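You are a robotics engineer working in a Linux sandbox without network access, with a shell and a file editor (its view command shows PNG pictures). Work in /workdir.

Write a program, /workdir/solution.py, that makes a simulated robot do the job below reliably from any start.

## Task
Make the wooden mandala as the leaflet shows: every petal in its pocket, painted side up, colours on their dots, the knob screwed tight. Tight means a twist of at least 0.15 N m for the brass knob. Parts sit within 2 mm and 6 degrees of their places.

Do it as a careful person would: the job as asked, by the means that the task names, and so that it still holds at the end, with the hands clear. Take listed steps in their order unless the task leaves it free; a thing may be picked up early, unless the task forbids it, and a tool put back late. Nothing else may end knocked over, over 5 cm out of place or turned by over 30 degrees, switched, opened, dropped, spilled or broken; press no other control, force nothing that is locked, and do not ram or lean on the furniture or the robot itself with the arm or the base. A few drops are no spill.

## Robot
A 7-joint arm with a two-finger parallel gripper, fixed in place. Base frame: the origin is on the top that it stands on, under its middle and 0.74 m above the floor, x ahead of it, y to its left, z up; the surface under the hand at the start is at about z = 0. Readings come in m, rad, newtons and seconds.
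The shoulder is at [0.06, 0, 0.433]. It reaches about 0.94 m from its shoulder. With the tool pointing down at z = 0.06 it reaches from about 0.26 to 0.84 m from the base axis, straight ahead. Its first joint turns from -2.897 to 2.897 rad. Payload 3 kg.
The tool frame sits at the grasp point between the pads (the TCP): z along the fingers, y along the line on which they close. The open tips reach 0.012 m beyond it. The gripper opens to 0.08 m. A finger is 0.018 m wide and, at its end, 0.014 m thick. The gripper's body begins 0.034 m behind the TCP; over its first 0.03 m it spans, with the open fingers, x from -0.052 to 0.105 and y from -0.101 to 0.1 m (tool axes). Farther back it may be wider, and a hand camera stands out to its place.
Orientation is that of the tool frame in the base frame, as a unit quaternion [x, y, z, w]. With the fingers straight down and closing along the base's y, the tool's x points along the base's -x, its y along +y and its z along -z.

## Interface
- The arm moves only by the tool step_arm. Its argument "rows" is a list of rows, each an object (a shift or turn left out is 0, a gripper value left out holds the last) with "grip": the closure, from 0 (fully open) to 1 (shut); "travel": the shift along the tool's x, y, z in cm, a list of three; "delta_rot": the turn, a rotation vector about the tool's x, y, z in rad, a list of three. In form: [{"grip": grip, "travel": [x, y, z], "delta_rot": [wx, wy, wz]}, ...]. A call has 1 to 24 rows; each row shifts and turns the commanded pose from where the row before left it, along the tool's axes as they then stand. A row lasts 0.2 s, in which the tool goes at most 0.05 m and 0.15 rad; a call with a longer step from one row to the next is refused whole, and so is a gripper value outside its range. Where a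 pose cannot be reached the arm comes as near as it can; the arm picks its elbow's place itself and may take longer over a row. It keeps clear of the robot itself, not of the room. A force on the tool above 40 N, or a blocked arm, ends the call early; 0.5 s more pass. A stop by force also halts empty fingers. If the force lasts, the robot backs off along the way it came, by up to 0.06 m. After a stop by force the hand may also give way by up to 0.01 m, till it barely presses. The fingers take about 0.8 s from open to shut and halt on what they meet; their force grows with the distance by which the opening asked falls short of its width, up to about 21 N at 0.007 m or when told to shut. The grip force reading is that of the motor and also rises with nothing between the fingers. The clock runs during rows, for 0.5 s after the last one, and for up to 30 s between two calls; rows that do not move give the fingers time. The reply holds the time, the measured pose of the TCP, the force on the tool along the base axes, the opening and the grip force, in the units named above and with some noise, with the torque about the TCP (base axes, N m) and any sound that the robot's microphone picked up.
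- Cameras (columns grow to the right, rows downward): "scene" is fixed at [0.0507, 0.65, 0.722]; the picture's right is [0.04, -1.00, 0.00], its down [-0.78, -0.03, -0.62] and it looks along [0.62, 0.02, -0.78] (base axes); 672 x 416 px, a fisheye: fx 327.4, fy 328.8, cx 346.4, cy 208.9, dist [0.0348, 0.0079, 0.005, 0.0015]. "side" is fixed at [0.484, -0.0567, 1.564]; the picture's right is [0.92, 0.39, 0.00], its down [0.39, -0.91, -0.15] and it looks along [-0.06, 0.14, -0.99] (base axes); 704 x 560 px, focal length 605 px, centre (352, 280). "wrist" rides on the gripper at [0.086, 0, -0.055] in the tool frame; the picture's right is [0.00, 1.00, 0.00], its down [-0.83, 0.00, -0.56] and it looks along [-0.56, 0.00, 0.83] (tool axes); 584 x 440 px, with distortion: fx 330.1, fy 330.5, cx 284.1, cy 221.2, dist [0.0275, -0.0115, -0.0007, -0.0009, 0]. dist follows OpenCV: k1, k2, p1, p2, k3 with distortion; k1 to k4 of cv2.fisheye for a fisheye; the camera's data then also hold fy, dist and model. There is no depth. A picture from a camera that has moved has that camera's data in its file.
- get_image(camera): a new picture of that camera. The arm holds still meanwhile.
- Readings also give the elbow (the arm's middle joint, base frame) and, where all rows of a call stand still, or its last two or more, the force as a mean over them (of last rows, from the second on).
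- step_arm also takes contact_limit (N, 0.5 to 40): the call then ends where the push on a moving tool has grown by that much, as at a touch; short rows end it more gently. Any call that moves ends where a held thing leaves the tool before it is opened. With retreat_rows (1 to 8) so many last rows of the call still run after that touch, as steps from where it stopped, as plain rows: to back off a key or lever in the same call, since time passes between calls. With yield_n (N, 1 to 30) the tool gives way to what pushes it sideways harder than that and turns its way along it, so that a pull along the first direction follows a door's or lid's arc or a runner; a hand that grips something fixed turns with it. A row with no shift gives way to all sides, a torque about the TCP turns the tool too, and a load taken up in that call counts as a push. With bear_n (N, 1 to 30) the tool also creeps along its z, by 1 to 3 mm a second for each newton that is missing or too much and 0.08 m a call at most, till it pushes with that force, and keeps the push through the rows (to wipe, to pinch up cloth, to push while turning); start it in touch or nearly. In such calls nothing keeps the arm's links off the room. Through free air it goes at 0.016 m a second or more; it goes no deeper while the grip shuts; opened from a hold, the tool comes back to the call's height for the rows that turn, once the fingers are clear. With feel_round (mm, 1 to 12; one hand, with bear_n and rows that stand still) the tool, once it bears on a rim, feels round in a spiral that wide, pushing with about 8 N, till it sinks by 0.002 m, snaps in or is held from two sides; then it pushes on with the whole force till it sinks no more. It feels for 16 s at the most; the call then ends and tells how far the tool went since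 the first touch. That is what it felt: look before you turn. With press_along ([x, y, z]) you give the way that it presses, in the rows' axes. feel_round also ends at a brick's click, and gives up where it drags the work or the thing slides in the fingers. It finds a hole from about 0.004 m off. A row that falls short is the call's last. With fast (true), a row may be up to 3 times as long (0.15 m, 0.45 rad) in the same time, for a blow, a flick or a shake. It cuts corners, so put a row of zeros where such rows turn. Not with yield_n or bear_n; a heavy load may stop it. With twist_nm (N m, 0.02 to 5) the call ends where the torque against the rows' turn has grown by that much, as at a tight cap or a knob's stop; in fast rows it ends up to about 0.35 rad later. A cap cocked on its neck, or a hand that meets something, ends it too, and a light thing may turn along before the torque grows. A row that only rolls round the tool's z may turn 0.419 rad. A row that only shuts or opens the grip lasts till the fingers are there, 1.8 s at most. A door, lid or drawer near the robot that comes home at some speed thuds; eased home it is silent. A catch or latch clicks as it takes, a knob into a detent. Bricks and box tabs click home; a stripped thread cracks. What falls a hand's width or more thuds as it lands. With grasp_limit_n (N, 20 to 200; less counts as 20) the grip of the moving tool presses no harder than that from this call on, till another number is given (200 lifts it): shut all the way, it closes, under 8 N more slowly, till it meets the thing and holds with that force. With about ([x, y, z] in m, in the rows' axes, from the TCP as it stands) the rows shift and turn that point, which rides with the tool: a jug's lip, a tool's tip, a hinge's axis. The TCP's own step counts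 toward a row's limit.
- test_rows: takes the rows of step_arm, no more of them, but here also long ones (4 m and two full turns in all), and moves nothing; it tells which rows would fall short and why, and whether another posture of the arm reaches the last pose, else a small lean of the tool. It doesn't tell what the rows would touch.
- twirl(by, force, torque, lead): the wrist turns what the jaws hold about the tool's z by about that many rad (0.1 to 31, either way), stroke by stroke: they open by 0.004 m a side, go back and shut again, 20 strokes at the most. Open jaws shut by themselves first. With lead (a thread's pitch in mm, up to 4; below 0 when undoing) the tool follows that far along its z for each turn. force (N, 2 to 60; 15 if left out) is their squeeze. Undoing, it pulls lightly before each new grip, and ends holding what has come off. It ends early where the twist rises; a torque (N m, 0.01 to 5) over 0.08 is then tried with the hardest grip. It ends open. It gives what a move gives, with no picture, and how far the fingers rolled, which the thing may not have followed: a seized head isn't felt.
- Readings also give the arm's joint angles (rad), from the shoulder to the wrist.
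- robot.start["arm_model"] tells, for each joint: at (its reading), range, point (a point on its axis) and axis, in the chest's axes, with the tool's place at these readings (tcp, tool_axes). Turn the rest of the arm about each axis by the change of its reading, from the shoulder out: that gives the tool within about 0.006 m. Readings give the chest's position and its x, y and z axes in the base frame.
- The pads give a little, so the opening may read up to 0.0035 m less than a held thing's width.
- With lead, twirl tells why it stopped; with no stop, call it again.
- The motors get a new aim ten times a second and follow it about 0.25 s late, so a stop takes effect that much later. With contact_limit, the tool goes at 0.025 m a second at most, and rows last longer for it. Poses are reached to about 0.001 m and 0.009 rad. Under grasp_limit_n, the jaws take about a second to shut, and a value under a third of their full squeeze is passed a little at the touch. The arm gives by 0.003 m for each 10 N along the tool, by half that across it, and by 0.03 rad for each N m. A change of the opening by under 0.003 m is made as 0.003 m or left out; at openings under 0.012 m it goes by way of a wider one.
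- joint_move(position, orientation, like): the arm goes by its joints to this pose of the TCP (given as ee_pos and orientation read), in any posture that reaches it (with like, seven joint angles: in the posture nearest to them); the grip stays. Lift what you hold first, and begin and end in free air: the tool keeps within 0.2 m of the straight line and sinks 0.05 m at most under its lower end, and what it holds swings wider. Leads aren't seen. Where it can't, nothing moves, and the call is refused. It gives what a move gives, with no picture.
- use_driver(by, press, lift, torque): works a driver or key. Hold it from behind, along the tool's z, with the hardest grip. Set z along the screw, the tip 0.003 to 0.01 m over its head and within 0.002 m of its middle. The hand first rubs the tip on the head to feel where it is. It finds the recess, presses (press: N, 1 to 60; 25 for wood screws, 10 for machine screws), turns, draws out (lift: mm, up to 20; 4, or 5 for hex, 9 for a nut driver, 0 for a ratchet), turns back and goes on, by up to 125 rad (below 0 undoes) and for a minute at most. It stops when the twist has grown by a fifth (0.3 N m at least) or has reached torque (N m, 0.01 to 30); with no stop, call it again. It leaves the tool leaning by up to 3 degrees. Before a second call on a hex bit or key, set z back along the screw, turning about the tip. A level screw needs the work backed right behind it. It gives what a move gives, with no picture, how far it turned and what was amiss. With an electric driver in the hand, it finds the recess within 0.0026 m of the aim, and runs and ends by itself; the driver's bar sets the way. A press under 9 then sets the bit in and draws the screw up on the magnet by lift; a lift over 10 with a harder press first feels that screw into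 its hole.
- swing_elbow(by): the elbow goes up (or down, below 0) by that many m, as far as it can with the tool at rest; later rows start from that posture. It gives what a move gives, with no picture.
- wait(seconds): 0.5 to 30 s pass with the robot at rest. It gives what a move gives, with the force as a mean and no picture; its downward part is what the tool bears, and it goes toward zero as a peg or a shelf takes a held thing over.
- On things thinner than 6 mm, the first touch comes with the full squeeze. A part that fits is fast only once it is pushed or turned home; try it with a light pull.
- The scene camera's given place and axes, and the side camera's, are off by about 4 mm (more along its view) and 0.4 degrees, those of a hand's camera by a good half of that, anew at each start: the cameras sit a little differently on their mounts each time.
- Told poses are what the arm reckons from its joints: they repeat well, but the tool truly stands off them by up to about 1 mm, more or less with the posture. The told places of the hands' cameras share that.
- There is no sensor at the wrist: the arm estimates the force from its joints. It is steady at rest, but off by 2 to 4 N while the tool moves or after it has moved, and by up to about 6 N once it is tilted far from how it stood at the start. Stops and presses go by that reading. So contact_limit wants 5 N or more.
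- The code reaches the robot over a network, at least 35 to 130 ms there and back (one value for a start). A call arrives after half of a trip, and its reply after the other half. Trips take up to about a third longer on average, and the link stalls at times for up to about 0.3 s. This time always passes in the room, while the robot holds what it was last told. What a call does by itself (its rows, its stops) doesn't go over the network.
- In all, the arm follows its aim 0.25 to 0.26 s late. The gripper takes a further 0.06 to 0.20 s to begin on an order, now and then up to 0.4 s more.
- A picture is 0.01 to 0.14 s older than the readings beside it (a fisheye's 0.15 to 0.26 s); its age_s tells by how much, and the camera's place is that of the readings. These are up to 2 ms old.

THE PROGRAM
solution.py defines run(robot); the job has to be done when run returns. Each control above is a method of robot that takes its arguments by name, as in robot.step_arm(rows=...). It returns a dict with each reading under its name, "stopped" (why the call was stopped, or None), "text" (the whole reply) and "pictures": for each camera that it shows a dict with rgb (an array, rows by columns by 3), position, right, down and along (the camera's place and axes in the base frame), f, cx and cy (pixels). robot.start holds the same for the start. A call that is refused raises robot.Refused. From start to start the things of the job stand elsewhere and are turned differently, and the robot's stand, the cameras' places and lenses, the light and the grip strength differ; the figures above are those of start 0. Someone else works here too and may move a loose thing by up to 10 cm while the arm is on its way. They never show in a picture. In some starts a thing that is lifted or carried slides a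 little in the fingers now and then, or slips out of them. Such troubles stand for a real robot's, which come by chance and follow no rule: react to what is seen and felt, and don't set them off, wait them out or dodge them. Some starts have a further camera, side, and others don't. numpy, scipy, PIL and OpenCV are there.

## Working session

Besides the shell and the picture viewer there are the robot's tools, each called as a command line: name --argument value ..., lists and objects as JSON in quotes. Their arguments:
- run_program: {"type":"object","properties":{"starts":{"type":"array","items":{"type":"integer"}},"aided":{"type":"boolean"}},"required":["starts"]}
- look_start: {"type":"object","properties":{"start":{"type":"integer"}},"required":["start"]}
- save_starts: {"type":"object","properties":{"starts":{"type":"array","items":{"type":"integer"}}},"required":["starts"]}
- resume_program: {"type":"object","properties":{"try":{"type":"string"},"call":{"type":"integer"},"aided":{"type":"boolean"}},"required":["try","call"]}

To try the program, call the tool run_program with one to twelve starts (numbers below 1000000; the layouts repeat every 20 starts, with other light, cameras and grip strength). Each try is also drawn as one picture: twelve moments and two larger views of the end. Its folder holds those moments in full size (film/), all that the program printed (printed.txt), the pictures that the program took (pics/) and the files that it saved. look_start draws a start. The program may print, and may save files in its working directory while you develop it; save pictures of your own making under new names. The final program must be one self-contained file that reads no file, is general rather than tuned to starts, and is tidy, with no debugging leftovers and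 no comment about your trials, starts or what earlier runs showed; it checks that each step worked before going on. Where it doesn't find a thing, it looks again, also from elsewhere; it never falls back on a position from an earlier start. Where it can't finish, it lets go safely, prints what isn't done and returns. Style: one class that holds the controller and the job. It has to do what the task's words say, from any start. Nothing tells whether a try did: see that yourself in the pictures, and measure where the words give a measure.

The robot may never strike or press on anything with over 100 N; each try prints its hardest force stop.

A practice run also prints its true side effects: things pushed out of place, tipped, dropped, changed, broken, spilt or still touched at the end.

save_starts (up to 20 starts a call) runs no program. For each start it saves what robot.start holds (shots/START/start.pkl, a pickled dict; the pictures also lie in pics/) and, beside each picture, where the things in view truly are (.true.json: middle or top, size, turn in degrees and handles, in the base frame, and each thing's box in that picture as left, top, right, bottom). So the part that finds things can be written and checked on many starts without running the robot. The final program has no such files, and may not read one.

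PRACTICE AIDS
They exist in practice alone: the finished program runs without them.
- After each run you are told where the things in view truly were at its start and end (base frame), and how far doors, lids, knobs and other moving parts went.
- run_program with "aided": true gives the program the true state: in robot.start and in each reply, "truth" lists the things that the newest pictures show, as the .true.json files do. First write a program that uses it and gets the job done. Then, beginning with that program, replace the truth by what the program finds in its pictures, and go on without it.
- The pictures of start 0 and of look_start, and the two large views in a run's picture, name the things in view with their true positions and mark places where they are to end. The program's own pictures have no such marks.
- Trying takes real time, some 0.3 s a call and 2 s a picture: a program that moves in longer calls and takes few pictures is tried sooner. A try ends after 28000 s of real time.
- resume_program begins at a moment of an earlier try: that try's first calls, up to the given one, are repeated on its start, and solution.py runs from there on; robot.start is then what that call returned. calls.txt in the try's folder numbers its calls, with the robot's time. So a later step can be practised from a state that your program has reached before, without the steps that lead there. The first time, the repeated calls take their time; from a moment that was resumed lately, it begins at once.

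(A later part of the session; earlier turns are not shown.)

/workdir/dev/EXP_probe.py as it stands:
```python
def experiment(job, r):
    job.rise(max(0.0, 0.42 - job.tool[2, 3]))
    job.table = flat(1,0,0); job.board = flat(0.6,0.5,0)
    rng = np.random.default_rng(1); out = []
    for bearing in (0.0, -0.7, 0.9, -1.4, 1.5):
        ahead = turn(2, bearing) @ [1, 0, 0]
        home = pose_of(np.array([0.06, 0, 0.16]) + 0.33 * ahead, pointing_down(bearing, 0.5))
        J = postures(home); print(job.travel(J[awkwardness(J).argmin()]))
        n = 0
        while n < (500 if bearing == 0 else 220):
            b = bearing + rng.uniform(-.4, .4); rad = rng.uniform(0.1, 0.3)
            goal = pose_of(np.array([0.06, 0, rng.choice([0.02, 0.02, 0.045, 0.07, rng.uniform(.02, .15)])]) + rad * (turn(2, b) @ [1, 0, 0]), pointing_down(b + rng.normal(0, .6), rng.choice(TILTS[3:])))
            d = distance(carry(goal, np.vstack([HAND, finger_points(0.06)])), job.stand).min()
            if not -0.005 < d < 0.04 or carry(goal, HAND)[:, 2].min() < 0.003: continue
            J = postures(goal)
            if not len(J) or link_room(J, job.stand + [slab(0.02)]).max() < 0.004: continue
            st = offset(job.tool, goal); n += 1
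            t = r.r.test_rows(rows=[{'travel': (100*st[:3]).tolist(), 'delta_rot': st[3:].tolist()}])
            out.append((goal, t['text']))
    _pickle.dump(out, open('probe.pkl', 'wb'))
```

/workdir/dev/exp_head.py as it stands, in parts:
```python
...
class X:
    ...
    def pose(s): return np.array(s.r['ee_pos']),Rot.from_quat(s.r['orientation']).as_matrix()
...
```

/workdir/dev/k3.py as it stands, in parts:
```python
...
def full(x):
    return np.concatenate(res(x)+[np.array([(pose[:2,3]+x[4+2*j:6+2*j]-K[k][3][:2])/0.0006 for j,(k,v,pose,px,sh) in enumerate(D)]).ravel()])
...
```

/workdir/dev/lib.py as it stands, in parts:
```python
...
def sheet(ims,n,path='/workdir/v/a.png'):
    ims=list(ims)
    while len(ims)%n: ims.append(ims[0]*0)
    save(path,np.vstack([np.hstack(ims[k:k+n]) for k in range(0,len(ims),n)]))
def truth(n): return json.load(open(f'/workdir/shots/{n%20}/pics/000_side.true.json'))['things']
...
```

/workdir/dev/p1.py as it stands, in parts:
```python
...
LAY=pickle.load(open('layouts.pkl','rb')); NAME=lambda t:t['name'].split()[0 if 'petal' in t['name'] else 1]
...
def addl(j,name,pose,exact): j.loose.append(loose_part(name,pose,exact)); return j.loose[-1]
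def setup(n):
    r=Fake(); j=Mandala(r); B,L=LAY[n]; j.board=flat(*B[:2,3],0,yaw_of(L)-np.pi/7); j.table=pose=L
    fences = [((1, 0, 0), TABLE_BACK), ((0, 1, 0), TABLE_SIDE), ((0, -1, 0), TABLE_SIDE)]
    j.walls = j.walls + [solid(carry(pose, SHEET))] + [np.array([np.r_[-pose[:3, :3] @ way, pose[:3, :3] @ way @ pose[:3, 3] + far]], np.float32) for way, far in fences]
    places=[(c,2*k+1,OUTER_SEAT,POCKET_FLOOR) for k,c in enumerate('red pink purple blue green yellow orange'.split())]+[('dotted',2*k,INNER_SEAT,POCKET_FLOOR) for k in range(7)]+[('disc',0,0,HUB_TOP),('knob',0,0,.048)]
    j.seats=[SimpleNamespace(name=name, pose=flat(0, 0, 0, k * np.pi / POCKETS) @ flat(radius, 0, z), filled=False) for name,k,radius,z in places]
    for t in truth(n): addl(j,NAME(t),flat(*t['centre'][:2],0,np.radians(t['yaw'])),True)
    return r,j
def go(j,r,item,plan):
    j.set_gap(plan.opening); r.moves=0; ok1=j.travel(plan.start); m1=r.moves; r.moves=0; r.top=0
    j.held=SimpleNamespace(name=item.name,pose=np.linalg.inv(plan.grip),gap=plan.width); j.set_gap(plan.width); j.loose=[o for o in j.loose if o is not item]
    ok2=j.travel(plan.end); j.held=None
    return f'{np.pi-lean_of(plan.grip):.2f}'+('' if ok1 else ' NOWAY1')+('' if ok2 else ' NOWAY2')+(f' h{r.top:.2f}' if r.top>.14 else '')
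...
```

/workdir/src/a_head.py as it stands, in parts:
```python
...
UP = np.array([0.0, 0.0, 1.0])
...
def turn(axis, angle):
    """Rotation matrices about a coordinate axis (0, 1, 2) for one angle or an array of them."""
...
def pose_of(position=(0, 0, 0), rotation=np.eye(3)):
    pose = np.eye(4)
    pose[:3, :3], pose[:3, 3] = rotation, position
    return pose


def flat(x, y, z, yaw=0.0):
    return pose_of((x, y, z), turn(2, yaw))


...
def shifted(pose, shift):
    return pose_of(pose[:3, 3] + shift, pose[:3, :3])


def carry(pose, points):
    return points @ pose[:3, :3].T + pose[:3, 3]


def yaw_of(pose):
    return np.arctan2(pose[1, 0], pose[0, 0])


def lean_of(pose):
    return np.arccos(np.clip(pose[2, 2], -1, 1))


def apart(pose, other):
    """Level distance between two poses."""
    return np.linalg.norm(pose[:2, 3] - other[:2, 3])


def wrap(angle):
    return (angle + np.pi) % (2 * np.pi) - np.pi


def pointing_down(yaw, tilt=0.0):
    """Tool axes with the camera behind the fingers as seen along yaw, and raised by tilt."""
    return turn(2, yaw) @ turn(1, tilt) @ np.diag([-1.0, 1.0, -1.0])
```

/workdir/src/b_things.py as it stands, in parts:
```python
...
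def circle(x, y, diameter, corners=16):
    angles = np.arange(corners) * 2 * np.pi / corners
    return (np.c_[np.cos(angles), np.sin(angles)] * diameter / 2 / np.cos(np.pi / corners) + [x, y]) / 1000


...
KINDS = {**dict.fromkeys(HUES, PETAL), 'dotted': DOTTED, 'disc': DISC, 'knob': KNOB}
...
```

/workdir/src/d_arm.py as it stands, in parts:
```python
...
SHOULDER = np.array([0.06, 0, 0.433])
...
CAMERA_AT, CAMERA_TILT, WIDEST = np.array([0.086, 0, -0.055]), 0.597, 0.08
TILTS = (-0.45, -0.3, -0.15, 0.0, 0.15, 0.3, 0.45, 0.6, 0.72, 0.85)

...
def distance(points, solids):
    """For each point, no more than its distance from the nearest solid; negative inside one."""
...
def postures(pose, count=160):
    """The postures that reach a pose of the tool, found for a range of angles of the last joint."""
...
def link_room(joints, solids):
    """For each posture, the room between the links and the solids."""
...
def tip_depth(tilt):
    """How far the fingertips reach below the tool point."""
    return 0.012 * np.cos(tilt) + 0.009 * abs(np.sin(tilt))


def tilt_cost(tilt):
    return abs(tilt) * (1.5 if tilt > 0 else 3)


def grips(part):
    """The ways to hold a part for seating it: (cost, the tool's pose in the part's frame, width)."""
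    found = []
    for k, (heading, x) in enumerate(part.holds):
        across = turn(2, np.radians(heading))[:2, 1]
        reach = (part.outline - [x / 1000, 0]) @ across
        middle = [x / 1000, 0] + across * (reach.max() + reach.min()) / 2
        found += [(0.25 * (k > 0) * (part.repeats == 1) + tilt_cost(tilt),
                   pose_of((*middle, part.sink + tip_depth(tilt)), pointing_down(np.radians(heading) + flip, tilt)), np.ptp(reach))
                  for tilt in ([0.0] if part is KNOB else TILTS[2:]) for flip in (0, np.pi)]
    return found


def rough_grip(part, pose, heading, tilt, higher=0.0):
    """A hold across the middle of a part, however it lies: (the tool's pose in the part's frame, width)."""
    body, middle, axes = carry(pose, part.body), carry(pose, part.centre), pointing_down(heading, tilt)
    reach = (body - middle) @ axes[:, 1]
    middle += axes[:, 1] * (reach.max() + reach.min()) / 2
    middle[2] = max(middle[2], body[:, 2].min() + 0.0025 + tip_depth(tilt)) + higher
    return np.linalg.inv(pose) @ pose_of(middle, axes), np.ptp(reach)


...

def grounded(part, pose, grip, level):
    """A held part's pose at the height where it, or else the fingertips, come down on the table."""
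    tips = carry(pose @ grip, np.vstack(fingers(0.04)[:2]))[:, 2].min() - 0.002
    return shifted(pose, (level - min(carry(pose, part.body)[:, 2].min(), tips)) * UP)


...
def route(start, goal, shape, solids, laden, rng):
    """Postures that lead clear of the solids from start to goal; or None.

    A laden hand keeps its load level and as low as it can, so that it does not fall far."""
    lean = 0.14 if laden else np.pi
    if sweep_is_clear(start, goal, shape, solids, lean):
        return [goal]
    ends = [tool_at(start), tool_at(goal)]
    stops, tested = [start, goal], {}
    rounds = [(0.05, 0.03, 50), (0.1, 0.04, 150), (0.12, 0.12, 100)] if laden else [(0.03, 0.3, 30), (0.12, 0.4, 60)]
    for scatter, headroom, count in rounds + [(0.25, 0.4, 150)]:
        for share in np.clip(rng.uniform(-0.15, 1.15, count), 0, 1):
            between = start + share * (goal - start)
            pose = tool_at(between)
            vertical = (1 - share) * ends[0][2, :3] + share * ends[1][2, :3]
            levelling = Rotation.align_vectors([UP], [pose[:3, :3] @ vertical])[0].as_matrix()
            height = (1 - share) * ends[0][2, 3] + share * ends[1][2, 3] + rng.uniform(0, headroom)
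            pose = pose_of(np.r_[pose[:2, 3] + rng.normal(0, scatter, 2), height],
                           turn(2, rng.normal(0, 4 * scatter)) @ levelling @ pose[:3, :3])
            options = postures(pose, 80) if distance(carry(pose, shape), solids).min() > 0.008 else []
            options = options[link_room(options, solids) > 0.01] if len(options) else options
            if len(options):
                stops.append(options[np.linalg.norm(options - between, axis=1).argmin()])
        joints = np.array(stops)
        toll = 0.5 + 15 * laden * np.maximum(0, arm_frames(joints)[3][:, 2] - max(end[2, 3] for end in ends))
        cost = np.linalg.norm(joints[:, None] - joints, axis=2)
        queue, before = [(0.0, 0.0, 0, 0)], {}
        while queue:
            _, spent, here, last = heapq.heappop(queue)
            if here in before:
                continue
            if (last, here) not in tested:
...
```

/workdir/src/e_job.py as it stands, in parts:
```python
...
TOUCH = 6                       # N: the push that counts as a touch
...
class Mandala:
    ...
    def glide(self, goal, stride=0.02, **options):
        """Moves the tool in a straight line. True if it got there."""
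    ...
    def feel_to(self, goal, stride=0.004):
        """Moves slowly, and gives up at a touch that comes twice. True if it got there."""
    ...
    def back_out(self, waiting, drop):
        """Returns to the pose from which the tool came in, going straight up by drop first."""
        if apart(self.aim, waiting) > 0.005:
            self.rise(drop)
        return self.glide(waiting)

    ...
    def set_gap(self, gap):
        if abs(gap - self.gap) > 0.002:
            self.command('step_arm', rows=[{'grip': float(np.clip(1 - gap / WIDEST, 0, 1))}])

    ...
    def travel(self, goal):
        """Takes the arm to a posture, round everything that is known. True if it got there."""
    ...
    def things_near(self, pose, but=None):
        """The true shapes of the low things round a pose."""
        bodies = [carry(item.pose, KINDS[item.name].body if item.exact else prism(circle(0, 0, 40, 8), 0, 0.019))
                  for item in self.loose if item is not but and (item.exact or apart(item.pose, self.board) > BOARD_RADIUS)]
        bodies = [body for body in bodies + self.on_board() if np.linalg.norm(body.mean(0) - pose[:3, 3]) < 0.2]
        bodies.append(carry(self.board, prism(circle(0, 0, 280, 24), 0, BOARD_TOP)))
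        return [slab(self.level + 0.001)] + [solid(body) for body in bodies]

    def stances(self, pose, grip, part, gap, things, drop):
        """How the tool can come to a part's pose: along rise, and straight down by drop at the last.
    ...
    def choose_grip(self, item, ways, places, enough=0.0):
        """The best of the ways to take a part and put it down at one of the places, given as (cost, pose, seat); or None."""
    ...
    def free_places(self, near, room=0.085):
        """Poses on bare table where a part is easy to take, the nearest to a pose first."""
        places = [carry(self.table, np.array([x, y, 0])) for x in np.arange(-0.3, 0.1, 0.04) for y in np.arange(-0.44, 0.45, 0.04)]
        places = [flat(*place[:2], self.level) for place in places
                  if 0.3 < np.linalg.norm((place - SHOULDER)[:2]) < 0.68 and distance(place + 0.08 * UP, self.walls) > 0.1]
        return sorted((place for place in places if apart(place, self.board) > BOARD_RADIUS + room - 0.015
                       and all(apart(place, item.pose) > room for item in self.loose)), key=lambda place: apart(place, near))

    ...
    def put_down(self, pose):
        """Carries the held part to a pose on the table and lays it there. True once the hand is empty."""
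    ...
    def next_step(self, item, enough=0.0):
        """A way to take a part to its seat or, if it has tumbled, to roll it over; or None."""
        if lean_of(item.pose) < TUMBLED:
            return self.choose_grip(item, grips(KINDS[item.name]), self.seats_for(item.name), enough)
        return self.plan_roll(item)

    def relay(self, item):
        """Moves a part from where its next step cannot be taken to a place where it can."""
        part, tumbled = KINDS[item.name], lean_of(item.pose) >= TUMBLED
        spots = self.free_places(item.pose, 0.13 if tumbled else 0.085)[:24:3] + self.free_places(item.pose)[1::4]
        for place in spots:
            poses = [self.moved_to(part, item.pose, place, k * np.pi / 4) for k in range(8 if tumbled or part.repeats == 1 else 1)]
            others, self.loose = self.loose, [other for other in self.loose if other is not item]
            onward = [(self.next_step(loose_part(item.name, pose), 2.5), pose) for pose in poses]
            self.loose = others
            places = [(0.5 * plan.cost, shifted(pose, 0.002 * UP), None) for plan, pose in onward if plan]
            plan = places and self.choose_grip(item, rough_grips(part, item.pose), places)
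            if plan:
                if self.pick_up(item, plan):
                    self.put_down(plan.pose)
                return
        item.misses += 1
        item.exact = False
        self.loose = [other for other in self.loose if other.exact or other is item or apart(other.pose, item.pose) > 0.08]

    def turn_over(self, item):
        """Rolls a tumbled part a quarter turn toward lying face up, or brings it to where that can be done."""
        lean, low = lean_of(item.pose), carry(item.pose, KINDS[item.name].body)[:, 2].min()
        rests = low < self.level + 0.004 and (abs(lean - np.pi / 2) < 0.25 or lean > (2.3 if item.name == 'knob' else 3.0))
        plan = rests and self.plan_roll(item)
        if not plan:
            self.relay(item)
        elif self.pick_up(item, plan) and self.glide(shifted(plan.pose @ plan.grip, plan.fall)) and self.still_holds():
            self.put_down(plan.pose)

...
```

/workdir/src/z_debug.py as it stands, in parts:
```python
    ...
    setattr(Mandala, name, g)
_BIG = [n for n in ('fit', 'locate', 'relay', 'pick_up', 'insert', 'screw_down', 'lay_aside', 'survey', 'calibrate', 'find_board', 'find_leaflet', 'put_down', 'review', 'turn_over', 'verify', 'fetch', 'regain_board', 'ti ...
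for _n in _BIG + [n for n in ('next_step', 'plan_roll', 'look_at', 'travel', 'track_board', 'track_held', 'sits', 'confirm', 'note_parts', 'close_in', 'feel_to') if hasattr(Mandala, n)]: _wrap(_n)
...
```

```bash
cd /workdir; awk '/> fit purple/{f=1} f' runs/029_start102/trace.txt | grep -v "^ *fit \|pic \|note_parts\|REFUSED" | sed 's/  */ /g; s/{name=purple pose=\(<[^>]*>\)[^}]*}/\1/; s/cpu.*//' | grep -n "" | sed -n 24,62p | cut -c1-230
```

```text
24: < pick_up = False 
25: < relay = None 
26: > locate purple @249.0
27: < locate = <184.6 -0.2 -0.0 y-107.5 l0.0> 
28: - next_step <184.6 -0.2 -0.0 y-107.5 l0.0> = None 
29: > relay <184.6 -0.2 -0.0 y-107.5 l0.0> @249.0
30: > pick_up <184.6 -0.2 -0.0 y-107.5 l0.0> {cost=4.967 grip=<-0.9 0.4 17.2 y101.5 l154.2> width=0.06114 opening=0.07414 pose=<368.1 24.1 2.0 y-62.5 l0.0> rise=[0. 0. 0.052] fall=[0. 0. 0.052]} @249.0
31: - travel [ 0.107 0.748 -0.285 2.612 -2.544 -0.311 -0.659] = True 
32: - confirm <184.5 -0.5 0.0 y-107.5 l0.0> view = True 
33: shut 0.0607 26.6
34: < pick_up = True <7.7 0.8 15.7 y100.3 l154.4> 
35: > put_down <368.1 24.1 2.0 y-62.5 l0.0> @264.0
36: call 206 step_arm [0.1838, 0.001, 0.0703] F [-1.6, -0.6, 0.8] [0.22, -0.25, -0.16] gap 0.0 20.8 stopped in row 1: the held thing left the tool; the commanded pose is ['stopped in row 1: the held thing left the tool; the comman
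37: - travel [ 0.096 0.466 0.011 2.632 -0.54 0.485 -3.18 ] = False 
38: < put_down = True 
39: < relay = None 
40: > locate purple @266.7
41: - travel [ 0.211 0.521 -0.369 2.691 -2.531 -0.258 -0.749] = True 
42: - look_at [0.184 0.001 0.01 ] 0.19 = view 
43: < locate = <179.2 -2.0 0.0 y175.8 l0.0> 
44: - next_step <179.2 -2.0 0.0 y175.8 l0.0> = {cost=3.427 grip=<-7.0 0.0 22.2 y-0.0 l138.7> width=0.0412 opening=0.0542 pose=<467.5 -179.4 17.0 y12.9 l0.0> rise=[ 0.039 -0.003 0.042] fall=[0. 0. 0.052]} 
45: > pick_up <179.2 -2.0 0.0 y175.8 l0.0> {cost=3.427 grip=<-7.0 0.0 22.2 y-0.0 l138.7> width=0.0412 opening=0.0542 pose=<467.5 -179.4 17.0 y12.9 l0.0> rise=[ 0.039 -0.003 0.042] fall=[0. 0. 0.052]} @269.4
46: - travel [-0.04 0.501 0. 2.824 0.042 0.537 -0.011] = True 
47: - confirm <179.6 -1.7 -0.0 y175.8 l0.0> view = True 
48: - feel_to <186.6 -2.2 25.1 y175.8 l138.7> = False 
49: < pick_up = False 
50: > locate purple @283.8
51: - travel [ 0.046 0.487 -0.04 2.681 0.026 0.872 -0.025] = True 
52: - look_at [ 0.18 -0.002 0.01 ] 0.19 = view 
53: < locate = <179.7 -1.6 -0.0 y175.8 l0.0> 
54: - next_step <179.7 -1.6 -0.0 y175.8 l0.0> = {cost=3.55 grip=<-5.2 0.5 22.2 y24.0 l138.7> width=0.04207 opening=0.05507 pose=<467.5 -179.4 17.0 y12.9 l0.0> rise=[0.036 0.013 0.042] fall=[0. 0. 0.052]} 
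55: > pick_up <179.7 -1.6 -0.0 y175.8 l0.0> {cost=3.55 grip=<-5.2 0.5 22.2 y24.0 l138.7> width=0.04207 opening=0.05507 pose=<467.5 -179.4 17.0 y12.9 l0.0> rise=[0.036 0.013 0.042] fall=[0. 0. 0.052]} @286.1
56: - travel [ 0.153 0.501 -0.021 2.834 -0.262 0.53 0.061] = True 
57: - confirm <179.5 -1.6 0.0 y175.8 l0.0> view = True 
58: - feel_to <184.6 -2.5 25.2 y-160.2 l138.7> = False 
59: < pick_up = False 
60: > locate purple @296.2
61: - travel [ 0.228 0.481 0.056 2.707 -0.275 0.859 0.048] = True 
62: - look_at [ 0.179 -0.002 0.01 ] 0.19 = view 
```

```bash
cd /workdir; python - <<'E'
def sub(f,a,b,n=1):
    s=open(f).read(); assert s.count(a)==n,(f,a,s.count(a)); open(f,'w').write(s.replace(a,b))
V,A,J,H,Z='src/c_vision.py','src/d_arm.py','src/e_job.py','src/a_head.py','src/z_debug.py'
sub(A,"TILTS = (-0.45, -0.3, -0.15, 0.0, 0.15, 0.3, 0.45, 0.6, 0.72, 0.85)","TILTS = (-0.57, -0.45, -0.3, -0.15, 0.0, 0.15, 0.3, 0.45, 0.6, 0.72, 0.85, 0.96)")
sub(A,"TILTS[2:])","TILTS[3:-1])")
s=open(A).read(); a=s.index('def rough_grip(part'); b=s.index('def grounded')
s=s[:a]+'''def rough_grip(part, pose, heading, tilt, higher=0.0, aside=0.0):
    """A hold across the middle of a part, however it lies: (the tool's pose in the part's frame, width)."""
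    body, middle, axes = carry(pose, part.body), carry(pose, part.centre), pointing_down(heading, tilt)
    reach = (body - middle) @ axes[:, 1]
    middle += axes[:, 1] * (reach.max() + reach.min()) / 2 + turn(2, heading)[:, 0] * aside
    middle[2] = max(middle[2], body[:, 2].min() + 0.0025 + tip_depth(tilt)) + higher
    return np.linalg.inv(pose) @ pose_of(middle, axes), np.ptp(reach)


def rough_grips(part, pose):
    """Holds at all headings, also square to the stand, which only serve to move a part about; listed as by grips()."""
    headings = np.radians(np.arange(180))
    widths = np.ptp(carry(pose, part.body) @ turn(2, headings)[:, :, 1].T, axis=0)
    least = widths.argmin()
    costs = 0.7 * np.minimum(1, 100 * (widths - widths[least])) + np.abs(np.sin(2 * (headings - headings[least]))) * (np.ptp(widths) > 0.005)
    return [(costs[k] + tilt_cost(tilt) + 150 * higher + 100 * aside,
             *rough_grip(part, pose, headings[k] + flip, tilt, higher, np.sign(tilt) * aside))
            for k in {0, 90, *(least + np.arange(0, 180, 15)) % 180} if widths[k] < WIDEST - 0.013
            for flip in (0, np.pi) for tilt in TILTS for higher in (0.0, 0.005) for aside in (0.0, 0.007)[:1 + (abs(tilt) > 0.4)]]


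'''+s[b:]
open(A,'w').write(s)
sub(A,'''    stops, tested = [start, goal], {}
''','''    stops, tested = [start, goal], {}

    def add_stop(pose, like):
        options = postures(pose, 80) if distance(carry(pose, shape), solids).min() > 0.008 else []
        options = options[link_room(options, solids) > 0.01] if len(options) else options
        if len(options):
            stops.append(options[np.linalg.norm(options - like, axis=1).argmin()])

    for joints, end in zip((start, goal), ends):
        outward = (end[:3, 3] - SHOULDER) * [1, 1, 0]
        for far in (0.05, 0.12):
            add_stop(shifted(end, far * (outward / np.linalg.norm(outward) + 0.15 * UP)), joints)
''')
sub(A,'''            pose = pose_of(np.r_[pose[:2, 3] + rng.normal(0, scatter, 2), height],
                           turn(2, rng.normal(0, 4 * scatter)) @ levelling @ pose[:3, :3])
            options = postures(pose, 80) if distance(carry(pose, shape), solids).min() > 0.008 else []
            options = options[link_room(options, solids) > 0.01] if len(options) else options
            if len(options):
                stops.append(options[np.linalg.norm(options - between, axis=1).argmin()])
''','''            add_stop(pose_of(np.r_[pose[:2, 3] + rng.normal(0, scatter, 2), height],
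                             turn(2, rng.normal(0, 4 * scatter)) @ levelling @ pose[:3, :3]), between)
''')
sub(J,'''        spots = self.free_places(item.pose, 0.13 if tumbled else 0.085)[:24:3] + self.free_places(item.pose)[1::4]
        for place in spots:
''','''        things = self.things_near(item.pose, item)
        ways = [(cost, grip, width) for cost, grip, width in rough_grips(part, item.pose)
                if self.stances(item.pose, grip, part, width + 0.005, things, 0.003)]
        spots = self.free_places(item.pose, 0.13 if tumbled else 0.085)[:24:3] + self.free_places(item.pose)[1::4]
        for place in spots if ways else []:
''')
sub(J,"self.choose_grip(item, rough_grips(part, item.pose), places)","self.choose_grip(item, ways, places)")
E
cat > dev/p5.py <<'E'
from p1 import *
# parts put close to the stand
rng=np.random.default_rng(int(sys.argv[1]))
for trial in range(int(sys.argv[2])):
    r,j=setup(rng.choice([18,2,17,0,1]))
    name=rng.choice(['purple','purple','dotted','dotted','disc','knob'])
    if len(sys.argv)>3: name,x,y,yaw,n=[('purple',.186,-.015,-56,18),('purple',.185,0,-108,2),('purple',.179,-.002,176,2)][trial]; r,j=setup(n); pose=flat(x,y,0,np.radians(yaw))
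    else: pose=flat(rng.uniform(.16,.2),rng.uniform(-.08,.08),0,rng.uniform(-3.14,3.14))
    j.loose=[o for o in j.loose if apart(o.pose,pose)>.07]
    if apart(pose,j.board)<.18: continue
    item=addl(j,name,pose,True); t0=time.time()
    plan=j.next_step(item); s=f'{name} {pose[0,3]*1e3:.0f} {pose[1,3]*1e3:.0f} y{np.degrees(yaw_of(pose)):.0f}: '
    if plan is None:
        res=[]; j.pick_up=lambda item,plan:res.append(plan); j.relay(item)
        if not res: print(s,'IMPOSSIBLE',f'{time.time()-t0:.0f}s',flush=True); continue
        plan=res[0]; s+='RELAY '
    print(s,go(j,r,item,plan),f'hd {np.degrees(wrap(yaw_of(item.pose@plan.grip)+np.pi)):.0f} w {plan.width*1e3:.0f} z {(item.pose@plan.grip)[2,3]*1e3:.0f} c {plan.cost:.1f} {time.time()-t0:.0f}s',flush=True)
E
cd dev; export OMP_NUM_THREADS=1 OPENBLAS_NUM_THREADS=1; (timeout 500 python p5.py 1 40 > o1.txt 2>&1 &) ; timeout 500 python p5.py 0 3 x;  timeout 400 python p5.py 0 25 > o2.txt; sleep 45; cat o1.txt o2.txt | sort -k2 -n
```

```text
purple 186 -15 y-56: RELAY  0.85 hd 30 w 61 z 22 c 5.5 2s
purple 185 0 y-108: RELAY  0.85 hd -22 w 61 z 22 c 5.0 2s
purple 179 -2 y176: RELAY  0.45 hd 172 w 41 z 17 c 4.1 4s
dotted 160 -38 y-28:  IMPOSSIBLE 1s
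purple 160 23 y79:  IMPOSSIBLE 1s
dotted 161 41 y14:  IMPOSSIBLE 1s
knob 161 37 y-117:  IMPOSSIBLE 1s
knob 162 -26 y-126:  IMPOSSIBLE 1s
dotted 164 21 y154:  IMPOSSIBLE 1s
purple 165 27 y53:  IMPOSSIBLE 1s
dotted 166 74 y-35: RELAY  0.85 hd -8 w 30 z 17 c 5.6 2s
dotted 170 43 y-104:  IMPOSSIBLE 1s
knob 170 -39 y-154: RELAY  0.57 hd -176 w 28 z 17 c 5.5 1s
disc 171 -2 y173:  IMPOSSIBLE 1s
dotted 173 15 y-58: RELAY  0.57 hd -180 w 48 z 17 c 7.3 2s
dotted 173 31 y-116:  IMPOSSIBLE 1s
disc 174 7 y-109:  IMPOSSIBLE 1s
dotted 175 -62 y-107: RELAY  0.85 hd -19 w 53 z 22 c 4.9 2s
dotted 175 80 y173:  0.72 hd -7 w 23 z 23 c 4.8 0s
purple 176 -43 y123: RELAY  0.85 hd -31 w 42 z 17 c 4.9 2s
dotted 177 26 y-16:  IMPOSSIBLE 1s
dotted 177 59 y48: RELAY  0.85 hd 15 w 33 z 22 c 5.9 1s
knob 177 14 y-171: RELAY  0.57 hd -164 w 28 z 17 c 4.5 1s
purple 177 52 y-33: RELAY  0.85 hd -14 w 42 z 17 c 4.2 2s
knob 180 2 y91: RELAY  0.45 NOWAY2 hd -180 w 28 z 17 c 3.9 3s
knob 182 -32 y-28: RELAY  0.85 hd -5 w 28 z 22 c 4.6 2s
purple 185 -19 y81: RELAY  0.85 hd -5 w 61 z 22 c 4.7 1s
disc 186 30 y-40:  0.85 hd 11 w 58 z 17 c 2.4 0s
dotted 189 34 y155: RELAY  0.85 hd -22 w 23 z 22 c 4.8 2s
knob 189 7 y-80: RELAY  0.30 hd -178 w 28 z 17 c 3.6 2s
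purple 189 68 y168:  0.60 hd -12 w 41 z 22 c 3.2 0s
knob 191 47 y93: RELAY  0.30 hd -169 w 28 z 17 c 3.5 2s
purple 193 29 y103: RELAY  0.30 hd -163 w 61 z 17 c 4.2 2s
purple 193 46 y-94: RELAY  0.30 hd -165 w 60 z 17 c 4.4 2s
dotted 194 36 y-49: RELAY  0.85 hd 29 w 53 z 17 c 4.8 3s
knob 194 60 y-10: RELAY  0.72 hd -18 w 28 z 17 c 2.5 2s
purple 194 -60 y84: RELAY  0.72 hd -2 w 61 z 17 c 3.7 3s
dotted 196 -44 y44: RELAY  0.72 hd 32 w 24 z 17 c 4.6 2s
dotted 196 69 y-51: RELAY  0.72 hd 26 w 53 z 17 c 4.5 2s
disc 197 17 y83: RELAY  0.30 hd -180 w 58 z 17 c 3.5 5s
disc 197 52 y139:  0.72 hd 10 w 58 z 17 c 2.4 0s
dotted 197 30 y0:  0.85 hd 0 w 23 z 22 c 4.4 1s
dotted 197 51 y-179:  0.72 hd 1 w 23 z 23 c 4.8 1s
purple 199 3 y-138:  0.72 hd 18 w 42 z 22 c 4.0 0s
purple 199 62 y116: RELAY  0.72 hd 22 w 61 z 17 c 2.9 2s
```

```bash
cd /workdir/dev; cat > b5.py <<'E'
from p1 import *
im=np.full((900,1600,3),255,np.uint8)
f=lambda x,y:(int(400-y*900),int(650-x*900))
g=lambda x,y:(int(1200-y*650),int(450-x*650))
cv2.rectangle(im,f(-.2,-.13),f(.147,.22),(0,0,0)); cv2.circle(im,f(0,0),90,(0,0,0))
near=[]
for n in range(20):
    B,L=LAY[n]; cv2.circle(im,f(*B[:2,3]),4,(0,160,0),-1); o=carry(np.linalg.inv(L),np.zeros(3)); cv2.circle(im,g(*o[:2]),5,(0,0,0),-1)
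    cv2.polylines(im,[np.array([g(*carry(np.linalg.inv(L),np.array([x,y,0]))[:2]) for x,y in ((-.2,-.13),(.147,-.13),(.147,.22),(-.2,.22))])],True,(180,180,180))
    for t in truth(n):
        c=np.array(t['centre']); col=(255,0,0) if 'petal' in t['name'] and 'dot' not in t['name'] else (0,0,255)
        cv2.circle(im,f(*c[:2]),3,col,-1); cv2.circle(im,g(*carry(np.linalg.inv(L),c)[:2]),3,col,-1)
        d=np.linalg.norm(np.maximum(0,np.maximum([-.2,-.13]-c[:2],c[:2]-[.147,.22])))
        if d<.05: near.append((round(d*1e3),n,t['name'],c[:2].tolist(),round(np.linalg.norm(c[:2])*1e3),round(np.linalg.norm(c[:2]-[.06,0])*1e3)))
for x in sorted(near): print(x)
sheet([im],1)
E
python b5.py
```

```text
(14, 2, 'dotted petal', [0.161, -0.13], 207, 165)
(14, 8, 'dotted petal', [0.082, -0.144], 166, 146)
(18, 11, 'purple petal', [0.076, -0.148], 166, 149)
(20, 16, 'purple petal', [0.108, -0.15], 185, 157)
(31, 19, 'purple petal', [0.14, -0.161], 213, 180)
(35, 17, 'dotted petal', [0.122, -0.165], 205, 176)
(37, 11, 'yellow petal', [0.1, 0.257], 276, 260)
(38, 2, 'purple petal', [0.185, 0.0], 185, 125)
(39, 17, 'purple petal', [0.008, -0.169], 169, 177)
(39, 18, 'purple petal', [0.186, -0.015], 187, 127)
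(46, 7, 'purple petal', [0.114, -0.176], 210, 184)
```

View /workdir/v/a.png

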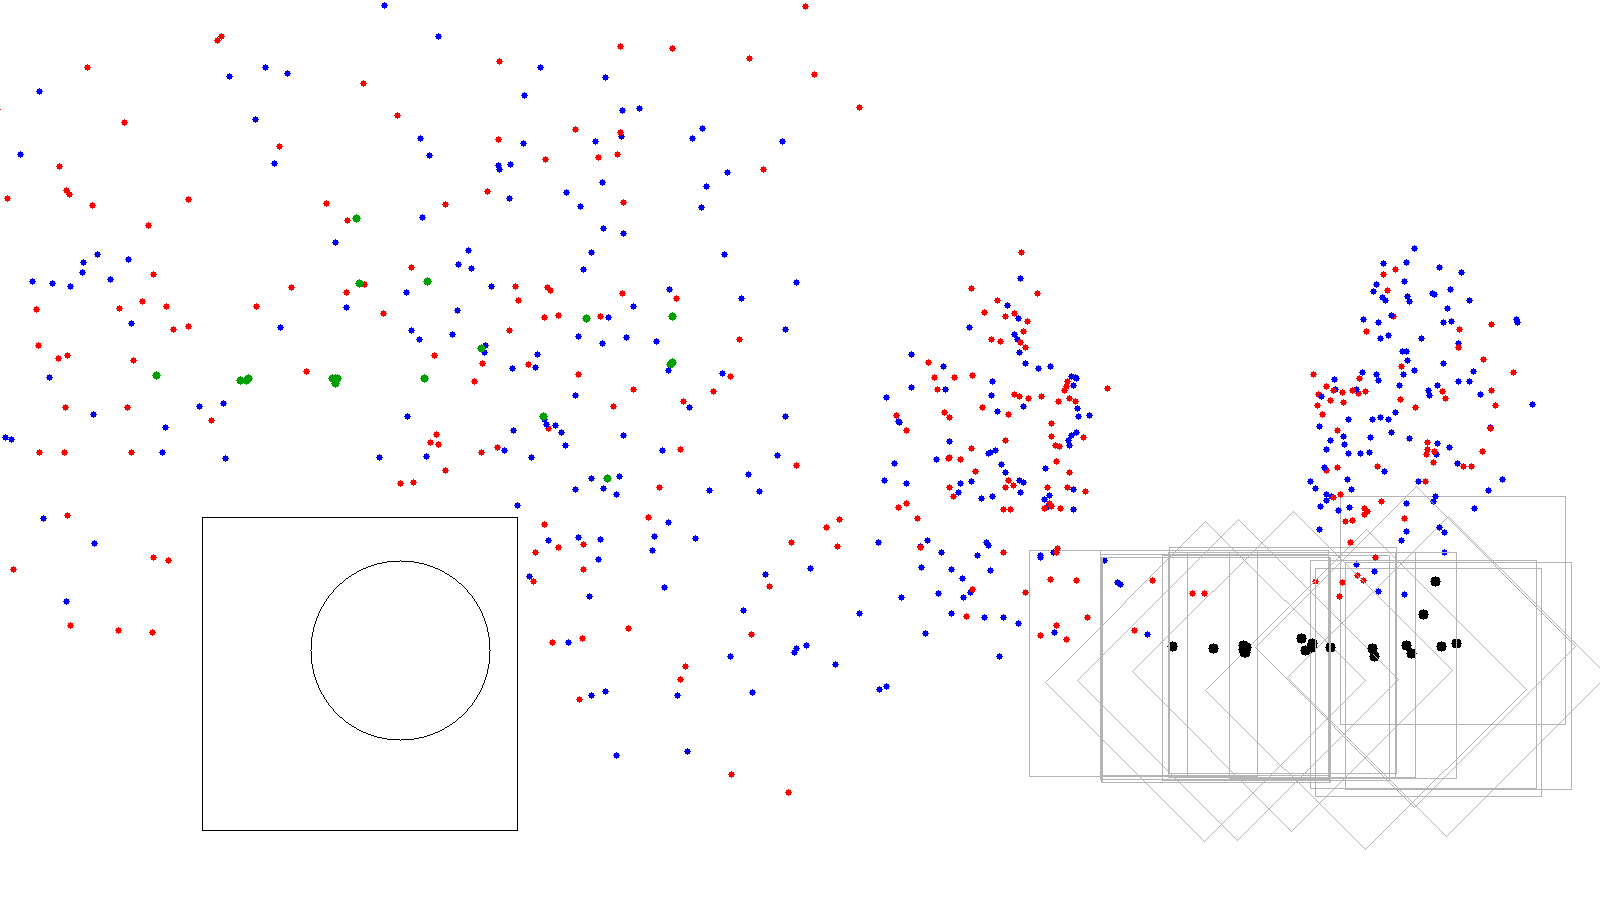

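```bash
cd /workdir; python - <<'E'
def sub(f,a,b,n=1):
    s=open(f).read(); assert s.count(a)==n,(f,a,s.count(a)); open(f,'w').write(s.replace(a,b))
V,A,J,H,Z='src/c_vision.py','src/d_arm.py','src/e_job.py','src/a_head.py','src/z_debug.py'
sub(A,"0.72, 0.85, 0.96)","0.72, 0.85)")
sub(A,"TILTS[3:-1])","TILTS[3:])")
sub(A,", higher=0.0, aside=0.0):",", higher=0.0):")
sub(A," + turn(2, heading)[:, 0] * aside","")
s=open(A).read(); a=s.index('def rough_grips(part'); b=s.index('def grounded')
s=s[:a]+'''def rough_grips(part, pose):
    """Holds at all headings, also square to the stand, which only serve to move a part about; listed as by grips()."""
    headings = np.radians(np.arange(180))
    widths = np.ptp(carry(pose, part.body) @ turn(2, headings)[:, :, 1].T, axis=0)
    least = widths.argmin()
    skew = np.abs(np.sin(2 * (headings - headings[least]))) * (np.ptp(widths) > 0.005)
    return [(0.7 * min(1, 100 * (widths[k] - widths[least])) + skew[k] + tilt_cost(tilt) + 150 * higher,
             *rough_grip(part, pose, headings[k] + flip, tilt, higher))
            for k in {0, 90, *(least + np.arange(0, 180, 15)) % 180} if widths[k] < WIDEST - 0.013
            for flip in (0, np.pi) for tilt in TILTS for higher in (0.0, 0.005)]


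def touches(part, pose, way):
    """Ways to set the shut fingertips on top of a part, near the edge that leads along way; listed as by grips()."""
    body = carry(pose, part.body)
    top = body[body[:, 2] > body[:, 2].max() - 0.001]
    middle = carry(pose, part.centre) * [1, 1, 0] + top[:, 2].max() * UP
    lead = top[(top @ way).argmax()] - middle
    return [(tilt_cost(tilt) + share, np.linalg.inv(pose) @ pose_of(middle + share * lead, pointing_down(heading, tilt))
             @ pose_of((0.009 * np.sign(tilt), 0, -0.012)), 0.0)
            for heading in np.arange(12) * np.pi / 6 for tilt in (-0.57, -0.3, 0, 0.45, 0.72, 0.9, 1.0, 1.1) for share in (0.3, 0.75)]


'''+s[b:]
open(A,'w').write(s)
sub(J,'''                    self.put_down(plan.pose)
                return
        item.misses += 1
        item.exact = False
''','''                    self.put_down(plan.pose)
                return
        if not item.misses or not self.drag(item):
            item.misses += 1
        item.exact = False
''')
sub(J,'''    def turn_over(self, item):''','''    def drag(self, item):
        """Slides a part that the fingers cannot get round toward open table, with their tips pressed on its top.

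        True if there was a way to try that."""
        part, things = KINDS[item.name], self.things_near(item.pose, item)[1:]
        body, middle = carry(item.pose, part.body), carry(item.pose, part.centre)
        ways = [way for way in 0.045 * turn(2, np.arange(16) * np.pi / 8)[:, :, 0]
                if distance(body + np.linspace(0.25 * way, way, 4)[:, None], things).min() > 0]
        ways.sort(key=lambda way: -min(distance(middle + way + 0.075 * UP, self.walls), distance(middle + way, things)))
        plans = (self.choose_grip(item, touches(part, item.pose, way), [(0, shifted(item.pose, way), None)]) for way in ways[:6])
        plan = next((plan for plan in plans if plan), None)
        if plan is None:
            return False
        tool, way = item.pose @ plan.grip, plan.pose[:3, 3] - item.pose[:3, 3]
        item.failed.append(tool)
        self.set_gap(0)
        if self.travel(plan.start):
            if self.feel_to(shifted(tool, 0.003 * UP)):
                self.glide(shifted(tool, -0.0015 * UP), 0.001, contact_limit=2 * TOUCH)
                self.glide(shifted(self.aim, way), 0.006, contact_limit=3 * TOUCH)
                item.pose = plan.pose
            self.back_out(shifted(self.aim, plan.rise), 0.004)
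        return True

    def turn_over(self, item):''')
sub(Z,"'review', ","'review', 'drag', ")
E
dev/mk.sh; cat > dev/p6.py <<'E'
from p1 import *
rng=np.random.default_rng(int(sys.argv[1]))
for trial in range(int(sys.argv[2])):
    r,j=setup(rng.choice([18,2,17,0,1,5,11]))
    name=rng.choice(['purple','purple','dotted','dotted','disc','knob'])
    d=rng.uniform(0.0,.035); k=rng.integers(4)
    xy=[(.147+d,rng.uniform(-.08,.08)),(.147+d,rng.uniform(-.13,.22)),(rng.uniform(0,.147),-.13-d),(rng.uniform(0,.147),.22+d)][k]
    pose=flat(*xy,0,rng.uniform(-3.14,3.14))
    j.loose=[o for o in j.loose if apart(o.pose,pose)>.07]
    if apart(pose,j.board)<.18: continue
    item=addl(j,name,pose,True); t0=time.time(); item.misses=1
    plan=j.next_step(item); s=f'{d*1e3:.0f} {name} {pose[0,3]*1e3:.0f} {pose[1,3]*1e3:.0f} y{np.degrees(yaw_of(pose)):.0f}: '
    if plan is None:
        res=[]; j.pick_up=lambda item,plan:res.append(plan); tr=j.travel; ok=[]
        j.travel=lambda q:(ok.append(tr(q)),False)[1]; j.relay(item); j.travel=tr
        if not res: print(s,f'DRAG {ok} tilt {np.pi-lean_of(item.failed[-1]):.2f}' if ok else 'IMPOSSIBLE',f'{time.time()-t0:.0f}s',flush=True); continue
        plan=res[0]; s+='RELAY '
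    o=go(j,r,item,plan)
    if 'NOWAY' in o: print(s,o)
E
cd dev; export OMP_NUM_THREADS=1 OPENBLAS_NUM_THREADS=1; (timeout 500 python p6.py 1 60 > o1.txt 2>&1 &) ;  timeout 500 python p6.py 0 60 > o2.txt 2>&1; sleep 20; cat o1.txt o2.txt | sort -n
```

```text
1837 ../solution.py
0 dotted 47 -130 y62:  IMPOSSIBLE 3s
1 dotted 148 15 y-66:  IMPOSSIBLE 1s
1 dotted 48 -131 y-71:  DRAG [True] tilt 0.90 1s
2 disc 149 50 y-21:  IMPOSSIBLE 2s
3 disc 150 19 y160:  IMPOSSIBLE 2s
3 dotted 150 -46 y-162:  DRAG [True] tilt 1.00 1s
4 dotted 151 31 y112:  IMPOSSIBLE 2s
4 dotted 151 85 y10:  DRAG [True] tilt 0.90 1s
4 knob 151 -5 y-168:  IMPOSSIBLE 1s
5 dotted 152 -38 y-5:  IMPOSSIBLE 3s
6 disc 153 2 y-167:  IMPOSSIBLE 2s
6 disc 62 -136 y48:  DRAG [True] tilt 0.57 2s
8 dotted 155 72 y94:  DRAG [True] tilt 0.90 2s
9 knob 156 75 y173:  DRAG [True] tilt 0.90 1s
9 purple 156 -17 y32:  IMPOSSIBLE 2s
9 purple 51 -139 y-66:  IMPOSSIBLE 2s
13 disc 160 -13 y-180:  IMPOSSIBLE 3s
13 purple 160 16 y-145:  IMPOSSIBLE 2s
13 purple 160 24 y-134:  IMPOSSIBLE 2s
15 disc 162 -22 y-39:  IMPOSSIBLE 2s
15 disc 45 -145 y-86:  IMPOSSIBLE 2s
20 dotted 167 16 y88:  IMPOSSIBLE 2s
20 dotted 23 -150 y-128:  IMPOSSIBLE 1s
20 purple 167 -31 y-134:  DRAG [True] tilt 0.57 1s
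22 disc 169 -14 y84:  DRAG [True] tilt 1.00 2s
22 dotted 169 31 y11:  IMPOSSIBLE 3s
25 disc 172 21 y112:  IMPOSSIBLE 3s
30 dotted 42 -160 y-89:  IMPOSSIBLE 1s
34 purple 181 -3 y149: RELAY  0.45 NOWAY2
```

```bash
cd /workdir; ls; ls dev src runs; wc -l src/*.py solution.py; cat dev/mk.sh
```

```text
__pycache__
dev
pics
runs
shots
solution.py
src
start0
v
dev:
EXP_probe.py
EXP_tumble.py
b1.py
b2.py
b3.py
b4.py
b5.py
ba18.pkl
cal18.pkl
cam.py
crop.py
ev.sh
exp_head.py
foot.pkl
k1.py
k10.py
k2.py
k3.py
k4.py
k5.py
k6.py
k7.py
k8.py
k9.py
kin.py
knobs.pkl
layouts.pkl
leafs.pkl
lib.py
m18.py
mk.sh
o1.txt
o2.txt
p1.py
p2.py
p3.py
p4.py
p5.py
p6.py
pocket0.npy
pocket1.npy
prints.pkl
probe.pkl
s1.py
s2.py
s3.py
sheet.py
show.py
t1.py
t10.py
t11.py
t12.py
t13.py
t2.py
t3.py
t4.py
t5.py
t6.py
t7.py
t8.py
t9.py
u1.py
u10.py
u11.py
u2.py
u3.py
u4.py
u5.py
u6.py
u7.py
u8.py
u9.py
w1.py
w2.py
w3.py
w4.py
w5.py
w6.py
w7.py
w8.py

runs:
002_start1
003_start1
004_start18
005_start18
006_start18
007_start1
008_start20
008_start21
008_start22
008_start23
008_start24
008_start25
008_start26
008_start27
008_start28
008_start29
009_start24
010_start3
011_start3
012_start3
013_start18
014_start18
015_start11
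015_start5
015_start6
015_start8
016_start5
017_start5
018_start40
018_start41
018_start42
018_start43
018_start44
018_start46
018_start47
018_start48
018_start49
018_start50
018_start52
018_start53
019_start44
020_start47
021_start47
022_start47
023_start47
024_start44
025_start60
026_start66
026_start75
027_start66
028_start60
028_start66
028_start75
029_start102
029_start105
029_start111
029_start113
029_start114
029_start115
029_start116
029_start117
029_start118
029_start119
030_start102
031_start102

src:
a_head.py
b_things.py
c_vision.py
d_arm.py
e_job.py
z_debug.py
    83 src/a_head.py
   123 src/b_things.py
   343 src/c_vision.py
   306 src/d_arm.py
   891 src/e_job.py
    91 src/z_debug.py
  1837 solution.py
  3674 total
#!/bin/bash
cd /workdir/src
if [ "$1" = final ]; then cat [a-y]_*.py > ../solution.py; else cat [a-z]_*.py > ../solution.py; fi
python -m py_compile ../solution.py && wc -l ../solution.py
```

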